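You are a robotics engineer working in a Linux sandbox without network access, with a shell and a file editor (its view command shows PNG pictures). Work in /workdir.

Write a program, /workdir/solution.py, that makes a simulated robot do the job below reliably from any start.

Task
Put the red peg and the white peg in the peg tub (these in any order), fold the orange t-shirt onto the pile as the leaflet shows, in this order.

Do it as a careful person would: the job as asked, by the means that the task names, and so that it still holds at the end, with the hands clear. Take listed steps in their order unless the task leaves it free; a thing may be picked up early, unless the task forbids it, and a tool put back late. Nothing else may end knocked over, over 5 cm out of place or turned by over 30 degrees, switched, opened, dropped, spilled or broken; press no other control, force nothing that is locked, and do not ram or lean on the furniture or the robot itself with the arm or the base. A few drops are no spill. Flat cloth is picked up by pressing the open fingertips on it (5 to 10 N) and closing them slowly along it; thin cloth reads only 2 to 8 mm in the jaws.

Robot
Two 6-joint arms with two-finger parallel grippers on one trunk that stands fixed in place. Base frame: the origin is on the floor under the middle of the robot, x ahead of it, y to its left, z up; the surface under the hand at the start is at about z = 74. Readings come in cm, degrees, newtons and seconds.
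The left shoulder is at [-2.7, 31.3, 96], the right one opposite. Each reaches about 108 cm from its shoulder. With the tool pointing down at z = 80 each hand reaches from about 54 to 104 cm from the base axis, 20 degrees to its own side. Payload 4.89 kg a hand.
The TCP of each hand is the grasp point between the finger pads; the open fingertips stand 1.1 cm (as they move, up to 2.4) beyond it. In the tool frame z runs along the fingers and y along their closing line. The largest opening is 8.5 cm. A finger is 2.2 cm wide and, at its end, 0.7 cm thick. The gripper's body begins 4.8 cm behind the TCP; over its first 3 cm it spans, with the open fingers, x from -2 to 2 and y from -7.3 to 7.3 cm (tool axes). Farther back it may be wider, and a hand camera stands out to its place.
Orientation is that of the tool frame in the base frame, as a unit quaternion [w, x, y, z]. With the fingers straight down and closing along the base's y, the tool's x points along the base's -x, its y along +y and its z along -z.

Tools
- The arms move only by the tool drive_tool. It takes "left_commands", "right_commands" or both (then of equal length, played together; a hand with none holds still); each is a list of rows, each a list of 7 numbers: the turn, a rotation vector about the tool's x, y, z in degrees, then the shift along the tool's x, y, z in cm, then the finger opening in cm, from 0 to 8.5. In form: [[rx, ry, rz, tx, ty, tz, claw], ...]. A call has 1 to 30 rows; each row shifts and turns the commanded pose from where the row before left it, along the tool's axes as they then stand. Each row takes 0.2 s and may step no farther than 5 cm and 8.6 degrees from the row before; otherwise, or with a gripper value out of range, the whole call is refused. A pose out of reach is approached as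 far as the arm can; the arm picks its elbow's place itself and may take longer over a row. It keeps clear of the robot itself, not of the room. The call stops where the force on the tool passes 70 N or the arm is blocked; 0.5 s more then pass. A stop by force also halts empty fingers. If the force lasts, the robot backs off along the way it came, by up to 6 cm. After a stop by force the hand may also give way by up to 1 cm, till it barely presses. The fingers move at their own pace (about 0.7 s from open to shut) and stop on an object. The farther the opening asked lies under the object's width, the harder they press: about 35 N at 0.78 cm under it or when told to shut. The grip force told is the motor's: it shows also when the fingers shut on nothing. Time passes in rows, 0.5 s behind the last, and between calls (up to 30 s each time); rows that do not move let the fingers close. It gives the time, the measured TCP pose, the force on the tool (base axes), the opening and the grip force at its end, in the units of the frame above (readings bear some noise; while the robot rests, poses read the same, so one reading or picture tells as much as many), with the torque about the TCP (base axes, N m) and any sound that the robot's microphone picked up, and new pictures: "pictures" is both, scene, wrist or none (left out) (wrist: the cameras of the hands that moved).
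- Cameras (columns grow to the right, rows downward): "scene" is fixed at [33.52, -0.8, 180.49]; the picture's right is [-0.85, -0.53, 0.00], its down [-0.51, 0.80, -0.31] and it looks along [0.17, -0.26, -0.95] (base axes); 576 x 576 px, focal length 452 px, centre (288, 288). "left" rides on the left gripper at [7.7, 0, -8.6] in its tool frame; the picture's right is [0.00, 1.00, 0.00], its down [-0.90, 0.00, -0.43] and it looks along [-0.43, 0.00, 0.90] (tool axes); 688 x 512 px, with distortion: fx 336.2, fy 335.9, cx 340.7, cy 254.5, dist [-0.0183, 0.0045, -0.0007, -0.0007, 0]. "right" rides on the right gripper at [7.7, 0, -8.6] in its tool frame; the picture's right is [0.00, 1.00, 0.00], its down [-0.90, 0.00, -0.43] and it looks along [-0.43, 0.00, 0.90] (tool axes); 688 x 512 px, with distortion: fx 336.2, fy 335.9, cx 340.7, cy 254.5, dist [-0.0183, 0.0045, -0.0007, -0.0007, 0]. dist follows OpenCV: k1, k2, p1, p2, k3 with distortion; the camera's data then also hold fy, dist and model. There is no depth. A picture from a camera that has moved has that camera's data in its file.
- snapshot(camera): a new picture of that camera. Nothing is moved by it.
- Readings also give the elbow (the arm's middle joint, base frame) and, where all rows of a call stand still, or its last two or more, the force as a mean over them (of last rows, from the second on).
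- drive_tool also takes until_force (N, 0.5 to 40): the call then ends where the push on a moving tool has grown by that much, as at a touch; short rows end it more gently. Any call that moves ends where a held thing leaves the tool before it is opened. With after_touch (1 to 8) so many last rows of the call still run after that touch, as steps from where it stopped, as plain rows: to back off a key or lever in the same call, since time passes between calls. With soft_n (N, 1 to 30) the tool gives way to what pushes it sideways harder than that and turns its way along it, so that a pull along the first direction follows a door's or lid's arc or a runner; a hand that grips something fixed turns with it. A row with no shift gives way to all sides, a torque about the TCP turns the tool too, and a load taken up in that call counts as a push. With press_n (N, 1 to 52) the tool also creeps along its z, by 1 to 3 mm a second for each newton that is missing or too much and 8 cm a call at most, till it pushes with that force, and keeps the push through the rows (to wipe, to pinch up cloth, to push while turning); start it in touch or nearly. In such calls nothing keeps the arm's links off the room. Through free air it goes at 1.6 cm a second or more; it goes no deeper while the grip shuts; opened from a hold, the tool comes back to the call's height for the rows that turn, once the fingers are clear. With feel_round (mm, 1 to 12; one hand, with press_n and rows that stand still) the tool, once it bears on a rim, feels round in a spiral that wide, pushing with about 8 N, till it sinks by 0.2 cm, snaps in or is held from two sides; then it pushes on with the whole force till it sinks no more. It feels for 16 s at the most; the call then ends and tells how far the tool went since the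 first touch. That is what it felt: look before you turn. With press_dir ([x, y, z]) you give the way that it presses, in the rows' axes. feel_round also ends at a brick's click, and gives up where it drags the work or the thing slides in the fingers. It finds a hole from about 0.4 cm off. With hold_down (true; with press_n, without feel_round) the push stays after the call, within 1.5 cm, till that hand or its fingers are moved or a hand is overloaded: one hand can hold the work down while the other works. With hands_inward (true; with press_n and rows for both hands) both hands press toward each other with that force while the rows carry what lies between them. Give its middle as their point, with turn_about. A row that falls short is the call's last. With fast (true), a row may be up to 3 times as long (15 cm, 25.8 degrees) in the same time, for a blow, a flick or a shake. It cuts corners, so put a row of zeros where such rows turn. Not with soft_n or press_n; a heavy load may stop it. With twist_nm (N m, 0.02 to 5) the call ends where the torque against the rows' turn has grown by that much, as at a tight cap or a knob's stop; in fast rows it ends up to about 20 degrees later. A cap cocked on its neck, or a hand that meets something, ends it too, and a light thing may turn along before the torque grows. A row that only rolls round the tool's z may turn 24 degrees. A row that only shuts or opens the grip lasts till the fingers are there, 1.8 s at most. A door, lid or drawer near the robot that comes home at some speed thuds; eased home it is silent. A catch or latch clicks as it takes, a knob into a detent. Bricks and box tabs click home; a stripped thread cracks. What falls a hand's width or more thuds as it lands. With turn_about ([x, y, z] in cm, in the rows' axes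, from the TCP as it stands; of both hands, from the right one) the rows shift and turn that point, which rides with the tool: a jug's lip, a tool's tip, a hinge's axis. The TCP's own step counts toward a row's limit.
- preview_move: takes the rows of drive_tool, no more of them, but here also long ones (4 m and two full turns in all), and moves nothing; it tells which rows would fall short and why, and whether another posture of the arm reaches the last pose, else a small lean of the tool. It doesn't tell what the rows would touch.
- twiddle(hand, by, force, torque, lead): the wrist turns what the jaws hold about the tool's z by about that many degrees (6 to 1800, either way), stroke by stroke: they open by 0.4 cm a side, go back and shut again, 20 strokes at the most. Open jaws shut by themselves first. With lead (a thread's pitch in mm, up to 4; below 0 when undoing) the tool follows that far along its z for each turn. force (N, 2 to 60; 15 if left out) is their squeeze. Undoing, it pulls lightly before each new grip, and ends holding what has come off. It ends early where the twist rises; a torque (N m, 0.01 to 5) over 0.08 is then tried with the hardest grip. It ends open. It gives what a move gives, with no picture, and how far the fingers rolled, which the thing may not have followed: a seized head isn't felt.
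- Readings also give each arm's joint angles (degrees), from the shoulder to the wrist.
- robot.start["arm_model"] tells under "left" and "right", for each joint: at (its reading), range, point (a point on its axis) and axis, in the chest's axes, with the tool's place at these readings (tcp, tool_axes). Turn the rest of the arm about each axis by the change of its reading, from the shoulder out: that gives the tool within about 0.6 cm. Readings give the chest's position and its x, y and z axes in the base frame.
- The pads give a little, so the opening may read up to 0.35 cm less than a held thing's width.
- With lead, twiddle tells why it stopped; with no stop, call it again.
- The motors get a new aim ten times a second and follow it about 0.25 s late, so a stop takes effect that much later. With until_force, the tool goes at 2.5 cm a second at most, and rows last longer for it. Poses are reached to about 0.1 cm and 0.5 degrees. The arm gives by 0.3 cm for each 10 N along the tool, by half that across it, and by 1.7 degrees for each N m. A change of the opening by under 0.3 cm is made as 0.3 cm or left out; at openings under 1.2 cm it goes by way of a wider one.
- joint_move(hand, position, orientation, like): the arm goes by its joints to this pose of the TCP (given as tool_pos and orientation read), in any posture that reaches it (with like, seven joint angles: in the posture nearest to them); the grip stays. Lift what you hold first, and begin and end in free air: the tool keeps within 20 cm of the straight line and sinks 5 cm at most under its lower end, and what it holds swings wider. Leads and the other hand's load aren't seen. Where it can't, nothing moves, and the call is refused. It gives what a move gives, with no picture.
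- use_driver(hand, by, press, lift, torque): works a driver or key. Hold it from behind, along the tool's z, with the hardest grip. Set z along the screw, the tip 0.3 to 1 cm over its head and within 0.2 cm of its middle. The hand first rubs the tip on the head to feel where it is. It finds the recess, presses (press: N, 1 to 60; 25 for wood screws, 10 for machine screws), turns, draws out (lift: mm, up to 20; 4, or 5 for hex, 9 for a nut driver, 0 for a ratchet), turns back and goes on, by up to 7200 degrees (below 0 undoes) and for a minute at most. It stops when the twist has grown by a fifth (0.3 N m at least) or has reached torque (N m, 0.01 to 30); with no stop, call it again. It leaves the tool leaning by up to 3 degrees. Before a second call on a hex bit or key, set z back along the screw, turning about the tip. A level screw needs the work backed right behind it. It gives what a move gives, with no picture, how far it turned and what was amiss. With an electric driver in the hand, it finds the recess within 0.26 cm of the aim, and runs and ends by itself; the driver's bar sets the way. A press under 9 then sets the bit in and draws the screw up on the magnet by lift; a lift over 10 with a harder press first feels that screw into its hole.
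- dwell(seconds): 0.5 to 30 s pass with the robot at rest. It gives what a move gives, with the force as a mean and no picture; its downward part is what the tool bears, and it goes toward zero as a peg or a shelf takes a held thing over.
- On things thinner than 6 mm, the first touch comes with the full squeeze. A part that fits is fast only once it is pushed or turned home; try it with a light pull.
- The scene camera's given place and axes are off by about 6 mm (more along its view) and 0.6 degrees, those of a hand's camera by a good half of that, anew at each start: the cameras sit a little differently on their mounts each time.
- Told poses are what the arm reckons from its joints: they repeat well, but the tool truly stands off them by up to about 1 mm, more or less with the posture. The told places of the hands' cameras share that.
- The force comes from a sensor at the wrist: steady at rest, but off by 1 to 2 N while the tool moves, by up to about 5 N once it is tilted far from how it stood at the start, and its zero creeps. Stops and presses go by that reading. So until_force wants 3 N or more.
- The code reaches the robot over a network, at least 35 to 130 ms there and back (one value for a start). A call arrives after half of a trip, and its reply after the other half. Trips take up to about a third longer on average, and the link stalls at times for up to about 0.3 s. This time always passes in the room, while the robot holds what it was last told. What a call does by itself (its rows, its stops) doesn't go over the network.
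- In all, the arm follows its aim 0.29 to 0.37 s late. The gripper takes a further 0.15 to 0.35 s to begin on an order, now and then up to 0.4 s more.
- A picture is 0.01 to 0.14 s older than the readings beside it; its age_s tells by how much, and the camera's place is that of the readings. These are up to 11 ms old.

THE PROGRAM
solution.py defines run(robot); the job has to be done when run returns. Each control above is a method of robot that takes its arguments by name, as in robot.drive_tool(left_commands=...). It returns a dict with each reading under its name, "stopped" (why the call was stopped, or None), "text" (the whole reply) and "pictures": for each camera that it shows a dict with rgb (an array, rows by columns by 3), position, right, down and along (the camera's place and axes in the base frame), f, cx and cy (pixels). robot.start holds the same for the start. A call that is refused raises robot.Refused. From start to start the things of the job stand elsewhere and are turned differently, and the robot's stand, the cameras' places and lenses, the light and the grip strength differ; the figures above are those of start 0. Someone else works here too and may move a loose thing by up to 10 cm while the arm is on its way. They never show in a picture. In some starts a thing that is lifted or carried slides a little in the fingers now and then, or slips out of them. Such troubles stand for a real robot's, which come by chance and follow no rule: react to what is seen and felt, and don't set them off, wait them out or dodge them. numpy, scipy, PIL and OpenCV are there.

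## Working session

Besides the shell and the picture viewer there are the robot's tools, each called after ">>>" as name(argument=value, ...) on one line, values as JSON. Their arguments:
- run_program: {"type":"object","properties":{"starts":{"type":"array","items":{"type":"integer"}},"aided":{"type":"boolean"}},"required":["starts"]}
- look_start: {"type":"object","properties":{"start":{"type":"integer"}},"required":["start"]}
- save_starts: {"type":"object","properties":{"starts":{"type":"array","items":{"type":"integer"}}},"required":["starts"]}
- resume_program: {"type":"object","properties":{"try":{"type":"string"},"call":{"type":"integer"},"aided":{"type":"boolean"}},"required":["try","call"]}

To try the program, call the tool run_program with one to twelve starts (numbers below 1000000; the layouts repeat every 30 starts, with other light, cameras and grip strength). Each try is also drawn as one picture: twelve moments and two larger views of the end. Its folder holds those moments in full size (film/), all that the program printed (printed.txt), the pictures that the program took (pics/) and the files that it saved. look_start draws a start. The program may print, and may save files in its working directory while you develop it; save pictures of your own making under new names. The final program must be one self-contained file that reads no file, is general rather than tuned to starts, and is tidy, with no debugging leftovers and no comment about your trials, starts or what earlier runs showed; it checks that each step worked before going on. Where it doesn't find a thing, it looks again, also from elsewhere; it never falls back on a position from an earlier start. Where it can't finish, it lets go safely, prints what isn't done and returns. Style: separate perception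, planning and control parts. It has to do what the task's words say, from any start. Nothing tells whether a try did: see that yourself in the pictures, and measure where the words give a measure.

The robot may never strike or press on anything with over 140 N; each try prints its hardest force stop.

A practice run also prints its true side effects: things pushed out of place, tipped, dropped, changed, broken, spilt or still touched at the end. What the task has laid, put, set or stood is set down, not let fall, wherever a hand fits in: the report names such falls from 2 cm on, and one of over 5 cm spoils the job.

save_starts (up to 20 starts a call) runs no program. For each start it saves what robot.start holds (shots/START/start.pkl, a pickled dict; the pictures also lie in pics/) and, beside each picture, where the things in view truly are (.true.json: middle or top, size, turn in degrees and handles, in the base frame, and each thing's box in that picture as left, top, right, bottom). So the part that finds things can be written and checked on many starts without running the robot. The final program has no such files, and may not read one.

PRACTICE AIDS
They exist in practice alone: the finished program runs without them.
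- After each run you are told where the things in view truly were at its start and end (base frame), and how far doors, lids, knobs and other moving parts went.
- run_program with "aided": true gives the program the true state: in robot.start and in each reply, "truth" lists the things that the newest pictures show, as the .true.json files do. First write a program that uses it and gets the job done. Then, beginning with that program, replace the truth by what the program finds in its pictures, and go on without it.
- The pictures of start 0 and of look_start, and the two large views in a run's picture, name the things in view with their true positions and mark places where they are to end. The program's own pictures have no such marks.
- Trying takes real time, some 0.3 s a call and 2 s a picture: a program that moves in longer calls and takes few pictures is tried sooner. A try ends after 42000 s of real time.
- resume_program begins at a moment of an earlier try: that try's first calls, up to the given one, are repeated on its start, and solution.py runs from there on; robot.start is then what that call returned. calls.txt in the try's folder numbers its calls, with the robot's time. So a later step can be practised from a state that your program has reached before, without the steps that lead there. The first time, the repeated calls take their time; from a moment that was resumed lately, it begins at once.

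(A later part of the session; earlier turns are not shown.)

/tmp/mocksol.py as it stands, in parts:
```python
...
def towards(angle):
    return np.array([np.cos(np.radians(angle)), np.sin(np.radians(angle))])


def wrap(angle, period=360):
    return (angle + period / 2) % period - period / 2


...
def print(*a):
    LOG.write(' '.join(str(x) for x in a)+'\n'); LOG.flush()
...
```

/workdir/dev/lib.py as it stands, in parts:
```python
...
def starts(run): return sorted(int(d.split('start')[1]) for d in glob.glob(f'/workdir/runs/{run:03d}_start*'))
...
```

View /tmp/s.png

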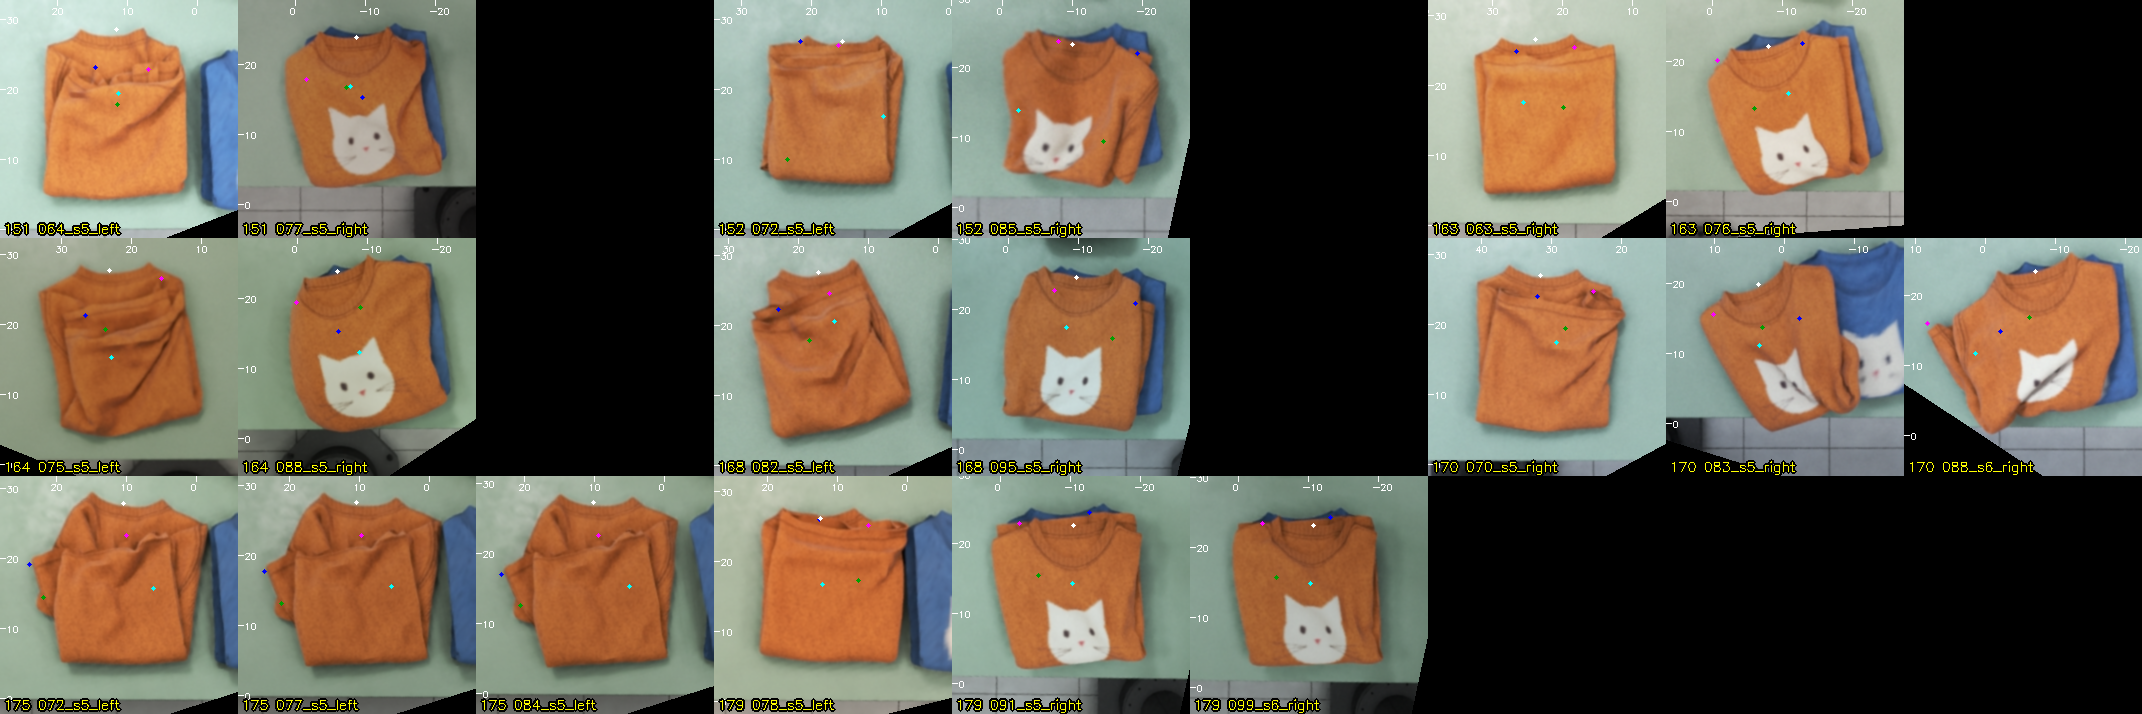

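```bash
cd /workdir; cat > /tmp/a.py <<'E'
from lib import *
import re
rows=[]
for run in (10,12,13,14):
  for s in starts(run):
    L=open(f'/workdir/runs/{run:03d}_start{s}/log.txt').read().split('\n'); tag=None; holds={}
    T=[(k,l) for k,l in enumerate(L) if l.startswith('  t=')]
    def parse(l): return {m[0]:(eval(m[1]),float(m[2]),eval(m[3])) for m in re.findall(r'([lr]):(\[[^\]]*\]) w=([-\d.]+) F=(\[[^\]]*\])',l)}
    for j,(k,l) in enumerate(T):
        if 'press_n' in l and 'STOP' not in l:
            pl=[x for x in L[:k] if x.startswith('   plan') and 'cost' in x][-1]
            tag=[x.split()[2] for x in L[:k] if x.startswith('   picture')][-1][:-2]
            H=eval(re.search(r'\{.*\}',pl)[0]); a,b,c=parse(T[j-1][1]),parse(l),parse(T[j+1][1])
            for h in b:
                if h not in H or h not in a: continue
                sp=b[h][0]; yaw=sp[3]; cl=yaw+90; cl+=180*(abs(wrap(cl-H[h][2]))>90)
                lean=np.array(sp[4:]); tilt=-lean@towards(cl); across=abs(lean@towards(yaw))
                rows.append((tag,run,s,h,a[h][1],round(tilt),round(across),round(wrap(cl-H[h][2])),round(float(np.linalg.norm(np.array(sp[:2])-a[h][0][:2])),1),sp[0],sp[2],b[h][2][2],b[h][1],c.get(h,(0,None))[1]))
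for tag in ('s4',):
    print(tag,'run start hand open tilt across skew moved a h F w w2')
    for r in sorted([r for r in rows if r[0]==tag],key=lambda r:(r[1],r[6])): print('  ',*r[1:])
for tag in ('s2','s3'):
    R=[r for r in rows if r[0]==tag]; print(tag,[(r[6],r[12]) for r in sorted(R,key=lambda r:r[6]) if r[1]>=13])
E
dev/py /tmp/a.py
```

```text
s4 run start hand open tilt across skew moved a h F w w2
   10 4 l 3.46 5 0 0 0.1 2.6 0.3 6.8 0.77 0.29
   10 4 r 3.26 5 0 0 0.2 3.2 0.3 7.4 0.38 0.38
   10 12 l 3.36 5 0 0 0.2 3.3 0.3 6.1 0.35 0.32
   10 12 r 3.28 5 4 0 0.2 3.4 0.3 7.9 0.61 0.29
   10 13 l 3.37 5 4 0 1.7 3.4 0.5 4.5 0.17 0.17
   10 13 r 3.4 5 4 0 1.8 2.5 0.4 7.3 0.27 0.27
   10 20 l 3.36 5 8 0 0.3 2.7 0.3 7.8 0.53 0.44
   10 0 l 3.4 5 16 0 1.8 4.2 0.7 4.4 0.16 0.16
   10 0 r 3.37 5 16 0 1.7 3.8 0.6 2.2 0.23 0.23
   10 6 l 3.4 0 16 0 1.8 1.7 0.3 9.8 0.63 0.3
   10 6 r 3.33 0 24 0 1.8 2.5 0.2 7.0 0.41 0.22
   10 17 r 3.31 6 28 0 0.6 0.9 0.2 7.6 0.2 0.2
   10 20 r 3.44 5 28 0 0.5 1.8 0.2 8.0 0.23 0.23
   10 17 l 3.45 5 32 0 0.5 1.6 0.3 9.1 0.33 0.33
   12 121 l 3.4 5 0 0 1.7 0.6 0.4 5.2 0.44 0.44
   12 124 l 3.39 5 0 0 0.1 -0.2 0.4 8.3 0.35 0.35
   12 130 l 3.44 5 0 0 1.8 4.2 0.5 7.0 0.49 0.49
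   12 130 r 3.31 5 0 0 1.7 3.0 0.4 8.4 0.36 0.36
   12 132 l 3.43 5 0 0 1.7 2.7 0.5 3.8 0.27 0.27
   12 132 r 3.26 5 0 0 1.8 2.6 0.3 5.4 0.31 0.31
   12 134 r 3.6 5 0 0 1.7 3.8 0.3 6.5 0.28 0.28
   12 145 l 3.46 5 0 0 0.3 -1.1 -1.4 0.3 0.0 0.0
   12 149 l 3.43 5 0 0 1.7 1.7 0.4 5.1 0.21 0.21
   12 121 r 3.37 5 4 0 1.7 1.5 0.3 6.1 0.31 0.31
   12 126 l 3.36 5 4 0 0.3 2.1 0.2 7.3 0.35 0.35
   12 126 r 3.33 6 4 0 0.2 2.3 0.3 8.5 0.32 0.32
   12 145 l 3.34 5 4 0 0.5 -1.6 -3.3 0.7 0.0 0.0
   12 145 r 3.27 5 4 0 0.4 -1.1 -1.7 -0.2 0.0 0.0
   12 124 r 3.28 5 8 0 0.2 0.1 0.3 5.7 0.32 0.29
   12 134 l 3.4 5 8 0 1.8 3.4 0.2 5.5 0.36 0.32
   12 145 r 3.34 5 8 0 0.8 -1.3 -3.8 -0.5 0.0 0.0
   12 149 r 3.29 5 13 0 1.8 1.3 0.2 5.4 0.66 0.32
   12 140 l 3.32 5 24 0 1.7 3.4 0.5 5.6 0.24 0.24
   12 140 r 3.43 5 40 -20 1.7 3.9 0.1 10.0 0.32 0.32
   13 152 l 3.43 5 0 0 1.8 2.8 0.4 7.7 0.35 0.35
   13 163 l 3.36 5 0 0 1.7 3.4 0.4 5.9 0.37 0.37
   13 163 r 3.4 5 0 0 1.7 4.4 0.3 5.3 0.32 0.32
   13 164 l 3.44 5 0 0 1.7 4.6 0.4 5.9 0.21 0.21
   13 164 r 3.57 5 0 0 1.7 6.2 0.3 5.5 0.27 0.23
   13 179 l 3.43 5 0 0 1.8 3.2 0.4 9.3 0.68 0.35
   13 168 l 3.45 5 4 0 1.7 2.1 0.3 6.1 0.36 0.33
   13 151 l 3.45 5 8 0 1.8 3.8 0.1 6.6 0.29 0.23
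   13 151 r 3.31 5 8 0 1.7 3.2 0.3 7.0 0.36 0.33
   13 168 r 3.33 5 8 0 1.8 3.0 0.2 7.0 0.39 0.36
   13 175 l 3.44 5 8 0 0.2 3.2 0.3 6.5 0.25 0.25
   13 175 r 3.39 5 8 0 0.3 0.6 0.1 6.8 0.59 0.28
   13 179 r 3.37 5 8 0 1.7 2.7 0.3 5.8 0.55 0.48
   13 150 l 3.33 5 16 0 1.7 5.0 0.4 0.9 0.0 0.0
   13 150 r 3.43 5 16 0 1.7 4.3 0.5 3.3 0.2 0.2
   13 150 l 3.26 5 16 0 1.7 4.2 0.5 1.6 0.0 0.0
   13 150 r 3.4 5 16 0 1.7 3.6 0.4 1.7 0.24 0.24
   13 150 l 3.26 5 16 0 1.7 4.6 0.4 2.1 0.0 0.0
   13 150 r 3.43 5 16 0 1.8 3.8 0.4 3.9 0.2 0.2
   13 152 r 3.57 5 16 0 1.7 2.9 0.3 6.8 0.35 0.35
   13 167 l 3.44 5 16 0 1.6 1.8 0.9 7.7 0.65 0.31
   13 167 l 3.44 5 20 0 1.8 1.9 0.3 8.0 0.37 0.37
   13 167 r 3.32 5 20 0 1.7 3.1 0.5 2.1 0.09 0.03
   13 167 l 3.44 5 20 0 1.7 1.8 0.4 6.8 0.4 0.4
   13 170 l 3.28 5 24 0 1.8 4.1 0.3 7.1 0.45 0.45
   13 170 r 3.39 5 24 -10 1.8 4.0 0.3 5.3 0.24 0.24
   13 167 r 3.29 5 28 0 1.7 2.1 0.5 2.8 0.0 0.0
   13 167 r 3.29 5 28 0 1.7 1.9 0.6 2.1 0.0 0.0
   14 184 l 3.37 5 0 0 1.7 3.7 0.3 6.8 0.41 0.36
   14 184 r 3.6 5 0 0 1.8 3.4 0.4 5.1 0.32 0.32
   14 187 l 3.44 5 0 0 1.8 2.0 0.6 7.0 0.36 0.36
   14 190 l 3.37 5 0 0 1.8 3.4 0.3 7.7 0.36 0.36
   14 190 r 3.37 5 0 0 1.8 3.8 0.3 5.2 0.32 0.32
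   14 193 r 3.41 6 0 0 1.7 3.5 0.3 8.2 0.29 0.29
   14 193 r 3.45 6 0 0 1.8 2.8 0.3 7.7 0.44 0.36
   14 205 l 3.41 5 0 0 1.8 2.1 0.4 6.1 0.6 0.36
   14 209 l 3.4 5 0 0 1.7 2.1 0.5 6.7 0.36 0.36
   14 181 l 3.44 5 4 0 1.7 2.0 0.6 6.7 0.36 0.32
   14 186 l 3.41 5 4 0 1.8 4.1 0.4 4.7 0.23 0.23
   14 193 l 3.31 2 4 1 0.0 1.8 -0.0 8.7 2.52 0.33
   14 193 l 3.28 6 4 0 1.7 2.6 0.3 7.3 0.33 0.33
   14 194 l 3.41 9 4 0 0.2 3.1 0.4 7.3 0.23 0.23
   14 182 l 3.35 5 8 0 1.8 3.6 0.3 6.3 0.37 0.37
   14 182 r 3.29 5 8 0 1.8 4.1 0.4 6.6 0.53 0.47
   14 186 r 3.35 5 8 0 1.7 3.4 0.2 6.2 0.23 0.2
   14 187 r 3.55 5 8 0 1.7 1.9 0.3 7.9 0.36 0.36
   14 194 r 3.33 10 8 0 0.3 3.5 0.4 7.4 0.65 0.29
   14 205 r 3.36 5 8 0 1.6 2.3 0.2 7.3 0.36 0.36
   14 181 r 3.33 5 12 0 1.7 2.1 0.3 8.2 0.44 0.4
   14 209 r 3.56 5 13 0 1.9 2.1 0.3 7.3 0.49 0.49
   14 180 r 3.4 9 16 0 0.3 2.7 0.2 7.0 0.36 0.33
   14 180 l 3.33 5 20 0 1.7 3.5 0.2 6.8 0.33 0.26
   14 197 l 3.41 5 28 10 1.8 3.4 0.4 2.6 0.25 0.25
   14 197 r 3.32 5 32 0 1.8 3.2 0.3 6.2 0.28 0.28
s2 [(0, 0.48), (0, 0.29), (0, 0.56), (0, 0.59), (0, 0.59), (0, 0.53), (0, 0.59), (0, 0.16), (0, 0.55), (0, 0.21), (0, 0.44), (0, 0.53), (0, 0.4), (0, 0.45), (0, 0.0), (0, 0.4), (0, 0.2), (0, 0.48), (0, 0.23), (0, 0.24), (0, 0.27), (0, 0.36), (0, 0.29), (0, 0.29), (0, 0.64), (0, 0.24), (0, 0.2), (0, 0.32), (0, 0.44), (0, 0.29), (0, 0.44), (0, 0.23), (0, 0.31), (0, 0.36), (0, 0.32), (0, 0.43), (0, 0.43), (0, 0.49), (1, 0.45), (1, 0.32), (4, 0.55), (4, 0.36), (4, 0.33), (4, 0.24), (8, 0.2), (8, 0.35), (8, 0.32), (9, 0.25), (12, 0.24), (12, 0.21), (12, 0.45), (12, 0.2), (12, 0.19), (16, 0.56), (16, 0.19), (16, 0.24), (16, 0.77), (16, 0.53), (20, 0.21), (20, 0.32), (20, 0.19), (20, 0.25)]
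s3 [(0, 0.27), (0, 0.24), (0, 0.24), (0, 0.33), (0, 0.45), (0, 0.28), (0, 0.32), (0, 0.81), (0, 0.17), (0, 0.23), (0, 0.27), (0, 0.28), (0, 0.28), (0, 0.36), (0, 0.33), (0, 0.32), (0, 0.28), (0, 0.35), (0, 0.24), (0, 0.2), (0, 0.23), (0, 0.69), (0, 0.29), (0, 0.25), (0, 0.53), (0, 0.37), (0, 0.24), (0, 0.24), (0, 0.71), (0, 0.27), (0, 0.29), (0, 0.29), (0, 0.29), (0, 0.4), (0, 0.24), (0, 0.4), (0, 0.29), (0, 0.33), (0, 0.29), (0, 0.37), (0, 0.71), (0, 0.19), (0, 0.29), (0, 0.76), (0, 0.29), (1, 0.65), (1, 0.29), (4, 0.85), (4, 0.4), (4, 0.77), (4, 0.72), (4, 0.28), (4, 0.48), (4, 0.73), (4, 0.24), (8, 0.71), (8, 0.37), (8, 0.23), (8, 0.23), (8, 0.23), (12, 0.31), (12, 0.27), (12, 0.68), (16, 0.28), (16, 0.32), (16, 0.25), (20, 0.16), (24, 0.38), (24, 0.25), (25, 0.23), (28, 0.87), (28, 0.68), (28, 0.29), (28, 0.0), (32, 0.16), (33, 0.2), (33, 0.2), (36, 0.16), (36, 0.24), (36, 0.29), (40, 0.25), (40, 0.21), (40, 0.29), (40, 0.16), (44, 0.28), (44, 0.16), (48, 0.2), (48, 0.19), (49, 0.27), (49, 0.31)]
```

```bash
cd /workdir; cat dev/carry.py dev/ed.py dev/mockall.sh; cat dev/mock2.py | head -150
```

```text
from lib import *
import time
LL=pickle.load(open('/workdir/dev/layouts.pkl','rb'))
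LEAFLET = Box(Frame(np.array([70., 25.]), 0), np.array([15., 32.]), 27)
def r1(x): return np.round(np.array(x,float),1).tolist()
def world(i):
    l=LL[i]; T=l['T']; F=Frame(l['u']*l['a0']+l['v']*l['b0'],l['th'])
    arms={h:Arm(h,F) for h in HANDS}
    pile=Box(Frame(F.local(T['pile']['centre'][:2]),wrap(T['pile']['yaw']+90-l['th'],180)),np.array([11.45,9.45]),4.2)
    tub=Box(Frame(F.local(T['peg tub']['centre'][:2]),T['peg tub']['yaw']-l['th']),np.array([7,5.5]),5) if 'peg tub' in T else Box(Frame(np.array([42,-4.]),-95),np.array([7,5.5]),5)
    return arms,pile,tub
def why(R,move):
    legs=R.refined(move)
    for hand,hold in move.holds.items():
        keys=[hold.key(hold.hover,.5),hold.key(0,30)]+[k for l in legs.values() for k in l[hand]]
        for q in (90,-90):
            b=R.arms[hand].bearing(hold.point); y=b+wrap(hold.closing+q-b)
            print('        why',hand,r1(hold.point),round(y),'turn',round(keys[-1].turn),[len(R.options(hand,k,y+k.turn).spots) for k in keys])
def sub(f,a,b,n=1):
    s=open(f).read(); assert s.count(a)>=1,(f,a); open(f,'w').write(s.replace(a,b) if n==0 else s.replace(a,b,n))
def between(f,a,b,new):
    s=open(f).read(); i=s.index(a); j=s.index(b,i) if b else len(s); open(f,'w').write(s[:i]+new+s[j:])
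G,P,R,M,C,J=['/workdir/src/'+x for x in ('10_geometry.py','20_perception.py','30_routes.py','35_moves.py','40_control.py','50_job.py')]
I='/workdir/dev/instr.py'
cd /workdir; OUT=/tmp/mocksol.py bash dev/mk.sh
printf '%s\n' "$@" | OMP_NUM_THREADS=1 xargs -P2 -n1 python3 -W ignore dev/mock2.py 2>&1 | cut -c1-260
"kinematic mock with drawn pictures"
import sys,pickle,json,numpy as np,os,cv2,time
sys.path.insert(0,'/workdir/dev')
from scipy.spatial.transform import Rotation as Rot
from ortho import project
import arm
LL=pickle.load(open('/workdir/dev/layouts.pkl','rb'))
HALF=[(0,15.75),(24.7,15.75),(24.3,19.7),(32.3,23.3),(38.2,13),(42,4.3),(40.7,0)]
STRIP=[(0,9.4),(39.5,9.4),(42,4.3),(40.7,0)]
def sym(h,g=None): return np.array(h+[(a,-b) for a,b in (g or h)[::-1]],float)
class Mock:
    class Refused(Exception): pass
    def __init__(s,i,M):
        s.start=pickle.load(open(f'/workdir/shots/{i}/start.pkl','rb')); s.l=l=LL[i%30]; T=l['T']; s.M=M; s.i=i; s.st=dict(s.start); Frame=M['Frame']
        s.F=Frame(l['u']*l['a0']+l['v']*l['b0'],l['th']); fr=lambda o,d=0:Frame(np.array(o['centre'][:2]),o['yaw']+d)
        s.pile=fr(T['pile'],90); s.tub=fr(T['peg tub']) if 'peg tub' in T else Frame(s.F.outer([42,-4]),l['th']-95)
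        s.pegs={c:[fr(T[c+' peg']) if c+' peg' in T else Frame(s.pile.outer([d,0]),s.pile.angle+80),5.5] for c,d in (('red',-3),('white',4))}
        A,B=[np.array(c[:2]) for c in T['orange t-shirt']['own_corners'][2:]]; d=(A-B)/20.5; n=np.array([-d[1],d[0]])
        s.shirt=np.array([A+2*d+n,A+2*d-n,(A+B)/2-9*n,B-2*d-n,B-2*d+n,(A+B)/2+9*n]); s.z=.8; s.sides=[HALF,HALF]
    def preview_move(s,**k): return dict(text='every row is in reach')
    def planned(s,p,job): s.job=job
    def done(s,p,H):
        M=s.M; tag=M['SHORT'].get(M['TAG'][0],M['TAG'][0]); R=p.move.result.frame; R=M['Frame'](R.outer([-{'s1':10*('spread' in p.legs),'s2':20,'s3':21,'s3t':21,'s4':11.2,'s5':11.2,'s6':11.2}.get(tag,0),0]),R.angle); out=lambda q:H.frame.outer(R.outer(q)); s.z=.5
        if tag=='peg':
            h,=p.move.holds; c=min(s.pegs,key=lambda c:np.linalg.norm(s.pegs[c][0].origin-H.frame.outer(p.move.holds[h].point)))
            s.pegs[c]=[M['Frame'](out([0,0]),s.tub.angle),1.7]; s.z=.8
        elif tag=='s1':
            if 'spread' in p.legs: s.shirt=out(sym([(1.5,15.5),(0,14.5),(1,0)][::-1]+[(11,16),(16,22),(18,20),(17,0)]))
            else: s.shirt=s.shirt-s.shirt.mean(0)+out([0,0])
        elif tag=='s2': s.shirt=out(sym(HALF))
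        elif tag=='s3':
            P=[R.local(k.point) for k in p.move.holds.values()]; side=int(s.sides[1] is not HALF and not getattr(s,'part',0)==-1)
            k=0 if side else 1
            if len(P)==1 and not getattr(s,'part',0):
                s.sides[k]=[(0,9.4),(10,9.4),(22,15),(24.3,17.7),(32.3,21.3),(38.2,13),(42,4.3),(40.7,0)] if P[0][0]<8 else [(0,5),(1.5,15.2),(6,15),(24,9.6),(39.5,9.4),(42,4.3),(40.7,0)]; s.part=-1 if k else 1
            else: s.sides[k]=STRIP if len(P)==2 else [(0,9.4),(16,11.4),(30,9.4),(39.5,9.4),(42,4.3),(40.7,0)]; s.part=0
            s.shirt=out(sym(*s.sides))
        elif tag=='s3t': s.sides=[x if x is HALF else STRIP for x in s.sides]; s.shirt=out(sym(*s.sides))
        elif tag=='s4': s.shirt=out(sym([(0,9.6),(20,9.6),(22.5,4.3),(21.2,0)])); s.z=1.3
        elif tag in('s5','s6'):
            d=np.array(eval(os.environ.get('OFF','0,0')))*(tag=='s5'); s.shirt=out(d+sym([(0,9.6),(20,9.6),(22.5,4.3),(21.2,0)])); s.z=p.move.result.height
            if s.z>4 or M['V'].get('early',True): s.cat=out(d+sym([(0,3),(9,4)]))
    def drive_tool(s,**k):
        s.st=dict(s.st); n=0; M=s.M; tr={}
        for h in ('left','right'):
            q=s.st[h+'_orientation']; p=np.array(s.st[h+'_tool_pos']);R=Rot.from_quat([*q[1:],q[0]]).as_matrix(); m=3 if k.get('fast') else 1
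            rows=k.get(h+'_commands') or [[0]*6+[s.st[h+'_width']]]*len(k.get('left_commands') or k['right_commands']); n=len(rows); assert 1<=n<=30; tr[h]=[]
            for r in rows:
                assert np.linalg.norm(r[:3])<=8.6*m and np.linalg.norm(r[3:6])<=5*m and 0<=r[6]<=8.5,r
                p=p+R@r[3:6];R=R@Rot.from_rotvec(r[:3],degrees=True).as_matrix(); tr[h].append((p,R))
            q=Rot.from_matrix(R).as_quat(); s.st[h+'_tool_pos']=p.round(2).tolist(); s.st[h+'_orientation']=[q[3],*q[:3]]; s.st[h+'_width']=1.8 if r[6]==.8 else max(.4,r[6])
        for a,b in zip(tr['left'],tr['right']):
            A,B=arm.chain('left',*a),arm.chain('right',*b); g=arm.gap(A,B) if np.linalg.norm(a[0]-b[0])<45 else (99,)
            if g[0]<.8 or max(A['D'],B['D'])>81.2 or min(A['D'],B['D'])<19 or max(abs(A['roll']),abs(B['roll']))>172: print('  layout',s.i,M['TAG'][0],'t',round(s.st['time'],1),'gap',np.round(g,1),[(round(c['D'],1),round(c['roll'])) for c in (A,B)]); break
        s.st['time']+=n*.2+.6; s.st['stopped']=None; s.st['text']=''
        return s.st
    def snapshot(s,camera):
        p=dict(s.start['pictures'][camera]); M=s.M
        if camera!='scene':
            q=s.st[camera+'_orientation']; R=Rot.from_quat([*q[1:],q[0]]).as_matrix()
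            p.update(position=np.array(s.st[camera+'_tool_pos'])+R@[7.7,0,-8.6],right=R[:,1],down=R@[-.9026,0,-.4306],along=R@[-.4306,0,.9026])
        im=np.full_like(p['rgb'],(170,170,170)); q={k:v for k,v in p.items() if k!='dist'}
        def draw(poly,z,col):
            P=np.column_stack([poly,[74+z]*len(poly)]); P=np.concatenate([np.linspace(a,b,30) for a,b in zip(P,np.roll(P,-1,0))])
            P=P[(P-p['position'])@np.array(p['along'])>3]
            if len(P): cv2.fillPoly(im,[np.int32(project(q,P)*8)],col,cv2.LINE_AA,3)
        box=lambda a,b:np.array([[a,b],[a,-b],[-a,-b],[-a,b]])
        draw(s.F.outer(box(42,65)+[42,20]),0,(160,190,160)); draw(s.pile.outer(box(10.65,8.9)),4.2,(50,90,170)); draw(s.tub.outer(box(7,5.5)),5,(220,190,40))
        draw(s.shirt,s.z,(220,120,50))
        if hasattr(s,'cat'): draw(s.cat,s.z,(230,225,220))
        for c,(f,z) in s.pegs.items(): draw(f.outer(M['PEG_OUTLINE']),z,(200,40,40) if c=='red' else (240,240,235))
        p['rgb']=im
        if os.environ.get('PICS'): cv2.imwrite(f"m{M['NPIC'][0]+1:03d}.png",im[...,::-1])
        return dict(s.st,pictures={camera:p})
for i in sys.argv[1:]:
    os.makedirs(f'/tmp/mock/{i}',exist_ok=True); os.chdir(f'/tmp/mock/{i}'); t=time.time()
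    M={'__name__':'__main__'}; exec(compile(open('/tmp/mocksol.py').read(),'/tmp/mocksol.py','exec'),M); M['V'].update(eval(os.environ.get('V','{}')))
    m=Mock(int(i),M); M['MOCK'].append(m); M['run'](m); log=open('log.txt').read().splitlines()
    plans=' '.join(w[1]+':'+(w[4]+('/'+w[6] if float(w[6]) else '') if w[3]=='cost' else 'NONE')+(f'({w[-1]})' if float(w[-1][:-1])>8 else '') for w in (l.split() for l in log if l.startswith('   plan')))
    print(i,'t',round(m.st['time']),'cpu',round(time.time()-t),plans,*['\n     '+l for l in log if not l.startswith((' ','AIM','MEAS','PILE','PEG','LAYOUT','END'))],*(['\n'+l for l in log[-8:]] if any('Traceback' in l for l in log) else []),flush=True)
```

```bash
cd /workdir; for s in 182 186 194 181; do echo == $s; awk '/picture .* s3 /{p=1} /picture .* s5x0 /{p=0} p' runs/014_start$s/log.txt | grep -A2 "^MEAS s[34]\|^AIM\|^   plan\|^[a-z]* [a-z]* " | grep -v "^--\|^  t=\|picture\|truth" | cut -c1-200; done
```

```text
== 182
MEAS s3 [1.4, 22.8] 0.9 len 43.1 
     left [15.3, 15.7, 15.6, 15.5, 15.7, 15.6, 15.8, 17.5, 17.8, 18.0, 6.9] 
     right [-14.1, -14.9, -15.4, -15.7, -15.9, -16.0, -17.8, -18.7, -18.6, -16.6, -7.1]
   plan s3 2.5 cost 23.6 pen 0 {'r': [31.8, 5.3, 270.9], 'l': [3.8, 9.5, 270.9]} to [23.1, 10.0, 0.9] 4.2s
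MEAS s3 [0.9, 9.4] 4.1 len 43.2 
     left [16.0, 15.7, 15.4, 15.5, 15.6, 15.6, 15.6, 20.4, 20.5, 17.6, 6.5] 
     right [-8.9, -9.4, -9.3, -9.2, -9.1, -8.9, -8.6, -8.5, -8.4, -8.3, -4.9]
MEAS s3t [0.9, 9.4] 4.1 len 43.2 
     left [16.0, 15.7, 15.4, 15.5, 15.8, 15.5, 15.6, 20.4, 20.5, 17.6, 6.5] 
     right [-8.9, -9.4, -9.3, -9.2, -9.1, -8.9, -8.6, -8.5, -8.4, -8.3, -4.9]
MEAS s3 [0.8, 9.0] 5.8 len 43.4 
     left [16.3, 16.0, 15.6, 15.6, 15.6, 15.4, 15.1, 19.7, 20.0, 17.6, 6.5] 
     right [-8.6, -9.2, -9.0, -9.2, -9.2, -9.2, -9.0, -9.0, -9.0, -9.0, -5.7]
   plan s3 2.5 cost 102.1 pen 84 {'l': [26.5, 27.8, 95.8]} to [22.4, 11.1, 5.8] 3.4s
MEAS s3 [1.6, 10.1] 3.1 len 42.1 
     left [11.9, 13.5, 12.3, 11.3, 10.1, 8.6, 9.2, 11.2, 11.2, 10.0] 
     right [-8.5, -9.1, -9.2, -9.2, -9.2, -9.0, -8.8, -8.9, -8.7, -8.5]
   plan s3 2.5 cost 2.0 pen 0 {'l': [5.9, 23.4, 93.1]} to [22.6, 11.3, 3.1] 0.2s
MEAS s3 [0.3, 10.0] 3.6 len 43.2 
     left [7.1, 7.7, 7.8, 8.0, 8.7, 9.1, 9.4, 11.4, 11.5, 10.7, 7.2] 
     right [-8.9, -9.2, -9.0, -9.1, -9.1, -9.2, -9.0, -9.1, -8.9, -8.8, -6.8]
MEAS s3t [0.3, 10.0] 3.7 len 43.4 
     left [7.1, 7.7, 7.8, 8.1, 8.7, 9.0, 9.4, 11.5, 11.5, 10.6, 7.3] 
     right [-8.9, -9.2, -9.0, -9.1, -9.2, -9.2, -9.1, -9.1, -9.0, -8.9, -6.9]
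   plan s3t 2.5 cost 20.5 pen 0.0 {'l': [31.9, 21.7, 93.7]} to [21.9, 11.4, 3.7] 0.2s
tucking a side in: the fingers did not get the cloth
MEAS s3t [1.2, 10.4] 4.4 len 42.6 
     left [7.6, 8.1, 8.4, 8.9, 9.2, 9.1, 10.4, 11.3, 11.8, 11.1] 
     right [-8.7, -9.2, -9.1, -9.1, -9.1, -9.0, -8.9, -8.8, -8.7, -8.6]
MEAS s4 [1.2, 9.3] 8.7 len 43.1 
     left [8.2, 8.6, 8.8, 8.8, 9.0, 8.6, 9.0, 10.4, 10.4, 9.8, 6.0] 
     right [-7.6, -8.6, -8.6, -9.0, -9.4, -9.6, -9.7, -10.1, -10.1, -10.3, -7.2]
   plan s4 2.5 cost 15.4 pen 0.0 {'l': [1.9, 15.9, 188.7], 'r': [2.3, 3.4, 188.7]} to [14.7, 11.3, 8.7] 0.9s
AIM [25.6, 13.0] 8.7 shift [1.6, 1.0]
MEAS s4 [5.8, 11.3] 4.9 len 21.3 
     left [9.7, 9.5, 10.2, 10.3, 9.5] 
     right [-9.2, -10.0, -10.3, -10.2, -10.4]
PILE [15.0, -11.1] 5.3 [22.9, 19.0] true [15.2, -11.2, 3.1] 6.0
MEAS s5 up False floor 0.0 at [16.3, 12.3] 2.0 off goal [1.8, 0.7] -6.7 len 21.4 ends [20.8, 21.4] 
     left [9.3, 10.2, 10.5, 10.3, 9.8] 
     right [-9.7, -10.2, -10.4, -10.3, -10.2]
   plan s5 2.5 cost 82.1 pen 20 {'l': [6.7, 18.7, 182.0], 'r': [7.5, 5.3, 182.0]} to [15.0, -11.1, 5.3] 11.2s
   plan s5 2.5 cost 82.1 pen 20 {'l': [6.7, 18.7, 182.0], 'r': [7.5, 5.3, 182.0]} to [15.0, -11.1, 5.3] 11.5s
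== 186
MEAS s3 [2.8, 24.8] -4.6 len 42.0 
     left [15.6, 15.9, 16.2, 16.1, 16.1, 15.6, 17.3, 20.2, 18.7, 15.8] 
     right [-16.6, -16.1, -15.9, -15.8, -15.5, -15.0, -16.6, -17.7, -17.6, -14.7]
   plan s3 2.5 cost 3.7 pen 0 {'l': [33.6, 5.3, 265.4], 'r': [4.8, 9.1, 265.4]} to [23.8, 23.1, -4.6] 0.5s
MEAS s3 [1.7, 23.8] -3.9 len 42.8 
     left [15.1, 16.0, 16.1, 16.1, 16.0, 15.7, 17.1, 20.6, 19.5, 17.1] 
     right [-7.4, -8.7, -8.6, -8.6, -8.5, -8.2, -8.2, -7.9, -8.2, -7.7]
MEAS s3t [1.7, 23.9] -4.1 len 42.6 
     left [15.1, 15.9, 16.0, 16.1, 16.0, 15.7, 17.2, 20.6, 19.5, 17.2] 
     right [-7.4, -8.8, -8.7, -8.6, -8.5, -8.2, -7.9, -7.9, -8.0, -7.7]
MEAS s3 [1.6, 23.5] -2.3 len 42.6 
     left [15.2, 16.1, 16.3, 16.2, 16.0, 15.4, 16.5, 19.7, 19.1, 17.4] 
     right [-7.3, -8.5, -8.7, -8.6, -8.6, -8.5, -8.5, -8.3, -8.8, -8.4]
   plan s3 2.5 cost 3.5 pen 0 {'l': [33.5, 41.5, 87.7], 'r': [5.1, 38.3, 87.7]} to [22.9, 22.6, -2.3] 0.7s
MEAS s3 [1.1, 23.8] -1.9 len 42.8 
     left [8.6, 9.8, 10.1, 10.2, 10.2, 9.9, 9.8, 9.8, 9.5, 9.2] 
     right [-7.2, -8.4, -8.7, -8.6, -8.6, -8.5, -8.4, -8.6, -8.9, -8.8]
MEAS s3t [1.2, 23.7] -1.7 len 42.9 
     left [8.7, 9.8, 10.2, 10.1, 10.0, 9.9, 9.8, 9.7, 9.5, 9.0] 
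     right [-7.3, -8.6, -8.7, -8.5, -8.6, -8.5, -8.4, -8.7, -9.0, -9.0]
MEAS s4 [1.1, 24.6] -2.2 len 42.8 
     left [7.9, 9.0, 9.4, 9.5, 9.5, 9.2, 9.2, 9.1, 8.9, 8.5] 
     right [-7.9, -9.2, -9.4, -9.3, -9.3, -9.2, -9.0, -9.3, -9.5, -9.4]
   plan s4 2.5 cost 5.0 pen 0.0 {'l': [2.3, 31.1, 177.8], 'r': [1.7, 17.7, 177.8]} to [14.5, 24.1, -2.2] 0.7s
AIM [25.5, 23.7] -2.2 shift [2.6, -1.1]
MEAS s4 [5.3, 23.6] -4.5 len 22.9 
     left [9.6, 9.8, 9.9, 10.0, 10.1] 
     right [-9.6, -9.7, -10.0, -10.1, -8.0]
PILE [15.4, -11.3] 1.7 [22.8, 18.9] true [15.6, -11.4, 3.1] 1.5
MEAS s5 up False floor 0.0 at [16.6, 22.7] -4.0 off goal [2.2, -1.3] -1.9 len 23.0 ends [22.9, 22.9] 
     left [9.7, 9.8, 10.1, 10.2, 10.2] 
     right [-9.6, -9.9, -10.2, -10.3, -8.8]
   plan s5 2.5 cost 21.1 pen 0 {'l': [20.9, 13.6, 255.5], 'r': [33.9, 10.3, 255.5]} to [15.4, -11.3, 1.7] 3.2s
   plan s5 2.5 cost 28.0 pen 0 {'l': [39.1, 30.4, 435.5], 'r': [26.1, 33.7, 435.5]} to [15.4, -11.3, 1.7] 1.6s
   plan s5 2.5 cost 20.2 pen 0 {'l': [33.7, 31.8, 465.5], 'r': [20.8, 28.2, 465.5]} to [15.4, -11.3, 1.7] 2.7s
   plan s5 2.5 cost 26.1 pen 0 {'l': [26.3, 10.2, 285.5], 'r': [39.2, 13.8, 285.5]} to [15.4, -11.3, 1.7] 1.5s
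   plan s5 2.5 cost 36.2 pen 26.1 {'l': [6.8, 30.2, 176.0], 'r': [5.8, 16.8, 176.0]} to [30.0, 22.0, 105.5] 9.2s
== 194
MEAS s3 [3.2, 24.6] -2.4 len 42.4 
     left [15.7, 15.9, 15.8, 15.8, 15.8, 15.7, 17.3, 19.1, 18.8, 16.4] 
     right [-16.4, -16.0, -16.0, -15.9, -15.7, -15.5, -18.2, -19.4, -18.4, -14.7]
   plan s3 2.5 cost 3.6 pen 0 {'l': [32.5, 4.7, 267.6], 'r': [5.9, 9.1, 267.6]} to [24.3, 23.7, -2.4] 0.8s
MEAS s3 [2.7, 23.2] 0.3 len 42.6 
     left [15.9, 15.9, 15.9, 15.8, 15.8, 15.6, 16.8, 18.9, 18.9, 16.9] 
     right [-8.3, -8.5, -8.5, -8.6, -8.4, -8.4, -8.4, -8.7, -9.3, -9.3]
MEAS s3t [2.7, 23.2] 0.3 len 42.6 
     left [15.9, 15.7, 15.9, 15.8, 15.8, 15.6, 17.0, 18.9, 18.7, 16.7] 
     right [-8.3, -8.5, -8.5, -8.6, -8.4, -8.4, -8.4, -8.7, -9.3, -9.3]
MEAS s3 [2.7, 23.2] 0.5 len 42.6 
     left [15.9, 15.7, 15.8, 15.8, 15.8, 15.5, 16.7, 18.8, 18.8, 16.8] 
     right [-8.3, -8.5, -8.6, -8.6, -8.5, -8.5, -8.5, -8.8, -9.4, -9.4]
   plan s3 2.5 cost 5.1 pen 0 {'l': [34.3, 41.7, 90.5], 'r': [4.8, 38.3, 90.5]} to [24.1, 23.4, 0.5] 1.4s
MEAS s3 [2.1, 23.2] 0.2 len 43.0 
     left [8.7, 9.5, 9.7, 9.9, 9.9, 9.9, 9.8, 9.8, 9.8, 9.6, 7.0] 
     right [-8.5, -8.5, -8.7, -8.5, -8.5, -8.5, -8.6, -8.6, -9.2, -9.2, -6.2]
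MEAS s3t [2.1, 23.2] 0.2 len 43.0 
     left [8.7, 9.5, 9.7, 9.9, 9.9, 9.9, 9.8, 9.8, 9.8, 9.6, 7.0] 
     right [-8.5, -8.5, -8.7, -8.5, -8.5, -8.5, -8.6, -8.6, -9.2, -9.2, -6.4]
MEAS s4 [2.1, 23.8] 0.3 len 43.0 
     left [8.3, 8.9, 9.1, 9.3, 9.2, 9.2, 9.2, 9.2, 9.2, 8.9, 6.3] 
     right [-9.1, -9.1, -9.3, -9.1, -9.2, -9.2, -9.2, -9.2, -9.8, -9.9, -6.9]
   plan s4 2.5 cost 6.0 pen 0.0 {'l': [2.9, 30.4, 180.3], 'r': [3.3, 16.8, 180.3]} to [14.6, 23.9, 0.3] 1.0s
AIM [25.6, 24.0] 0.3 shift [1.6, -2.4]
MEAS s4 [5.0, 20.8] 3.5 len 22.5 
     left [9.7, 9.8, 9.9, 9.9, 9.7] 
     right [-9.6, -9.7, -9.9, -9.7, -9.8]
PILE [15.2, -10.7] 5.8 [22.6, 18.7] true [15.4, -10.7, 3.1] 6.0
MEAS s5 up False floor 0.0 at [16.1, 21.5] 2.8 off goal [1.5, -2.4] 2.5 len 22.6 ends [22.0, 21.9] 
     left [9.9, 9.9, 9.9, 9.9, 9.7] 
     right [-9.7, -9.9, -9.9, -9.9, -9.7]
   plan s5 2.5 cost 41.4 pen 0 {'l': [25.0, 28.6, 2.8], 'r': [25.6, 15.2, 2.8]} to [15.2, -10.7, 5.8] 31.2s
   plan s5 2.5 cost 41.4 pen 0 {'l': [25.0, 28.6, 2.8], 'r': [25.6, 15.2, 2.8]} to [15.2, -10.7, 5.8] 31.5s
== 181
MEAS s3 [1.9, 26.3] -3.4 len 42.0 
     left [15.5, 15.8, 15.8, 15.8, 15.7, 15.7, 20.4, 23.2, 22.8, 15.0] 
     right [-16.3, -15.9, -15.9, -15.8, -15.6, -15.6, -20.7, -23.3, -20.7, -12.4]
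   plan s3 2.5 cost 6.0 pen 0 {'r': [30.9, 2.1, 266.6], 'l': [4.6, 10.9, 266.6]} to [22.1, 11.2, -3.4] 10.7s
MEAS s3 [-0.8, 11.4] 1.9 len 42.2 
     left [15.6, 15.6, 15.7, 15.8, 15.6, 15.7, 20.2, 22.8, 23.1, 16.2] 
     right [-9.1, -9.0, -8.9, -8.9, -9.2, -9.5, -9.6, -10.4, -10.5, -10.2]
MEAS s3t [-0.7, 11.4] 1.8 len 42.2 
     left [15.5, 15.6, 15.7, 16.0, 15.6, 15.7, 20.2, 22.8, 23.1, 16.2] 
     right [-9.1, -9.0, -8.9, -8.9, -9.2, -9.5, -9.7, -10.4, -10.5, -10.2]
MEAS s3 [-0.9, 11.5] 0.6 len 42.2 
     left [15.5, 15.7, 15.8, 16.0, 15.9, 16.1, 20.6, 23.6, 23.6, 16.5] 
     right [-9.3, -9.1, -9.0, -8.6, -9.1, -9.1, -9.2, -9.8, -9.9, -9.5]
   plan s3 2.5 cost 64.7 pen 0 {'l': [31.1, 35.6, 90.6], 'r': [1.2, 26.2, 90.6]} to [20.2, 11.7, 0.6] 5.5s
MEAS s3 [-1.5, 11.5] 0.9 len 42.2 
     left [7.4, 7.2, 7.9, 8.2, 8.4, 8.3, 8.2, 8.0, 7.9, 7.7] 
     right [-9.6, -9.2, -8.7, -8.6, -9.0, -9.1, -9.4, -10.4, -10.9, -10.6]
MEAS s3t [-1.5, 11.6] 0.8 len 42.3 
     left [7.3, 7.1, 7.8, 8.2, 8.3, 8.3, 8.2, 8.0, 7.9, 7.7] 
     right [-9.5, -9.3, -8.8, -8.6, -9.1, -9.1, -9.4, -10.4, -10.9, -10.5]
MEAS s4 [-1.5, 11.6] -0.8 len 42.3 
     left [7.5, 7.4, 8.0, 8.5, 8.7, 8.8, 8.9, 8.7, 8.8, 8.6] 
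     right [-9.5, -9.2, -8.6, -8.3, -8.7, -8.6, -8.7, -9.7, -10.0, -9.6]
   plan s4 2.5 cost 6.7 pen 0.0 {'l': [0.3, 17.0, 179.2], 'r': [0.3, 4.2, 179.2]} to [14.4, 11.4, -0.8] 1.1s
AIM [25.2, 11.3] -0.8 shift [1.9, -2.0]
MEAS s4 [6.1, 8.9] 1.4 len 21.4 
     left [8.7, 9.1, 9.5, 9.7, 10.0] 
     right [-9.2, -9.1, -9.4, -9.7, -9.8]
PILE [13.7, -9.4] -1.0 [22.7, 18.9] true [13.9, -9.5, 3.1] -1.0
MEAS s5 up False floor 0.0 at [16.8, 9.1] 2.1 off goal [2.5, -2.2] 3.0 len 21.6 ends [21.4, 20.2] 
     left [9.0, 9.3, 9.5, 9.8, 10.0] 
     right [-9.0, -9.4, -9.5, -9.9, -10.0]
   plan s5 2.5 cost 41.9 pen 0 {'l': [25.1, 16.2, 2.1], 'r': [25.0, 2.7, 2.1]} to [13.7, -9.4, -1.0] 13.8s
   plan s5 2.5 cost 41.9 pen 0 {'l': [25.1, 16.2, 2.1], 'r': [25.0, 2.7, 2.1]} to [13.7, -9.4, -1.0] 13.5s
```

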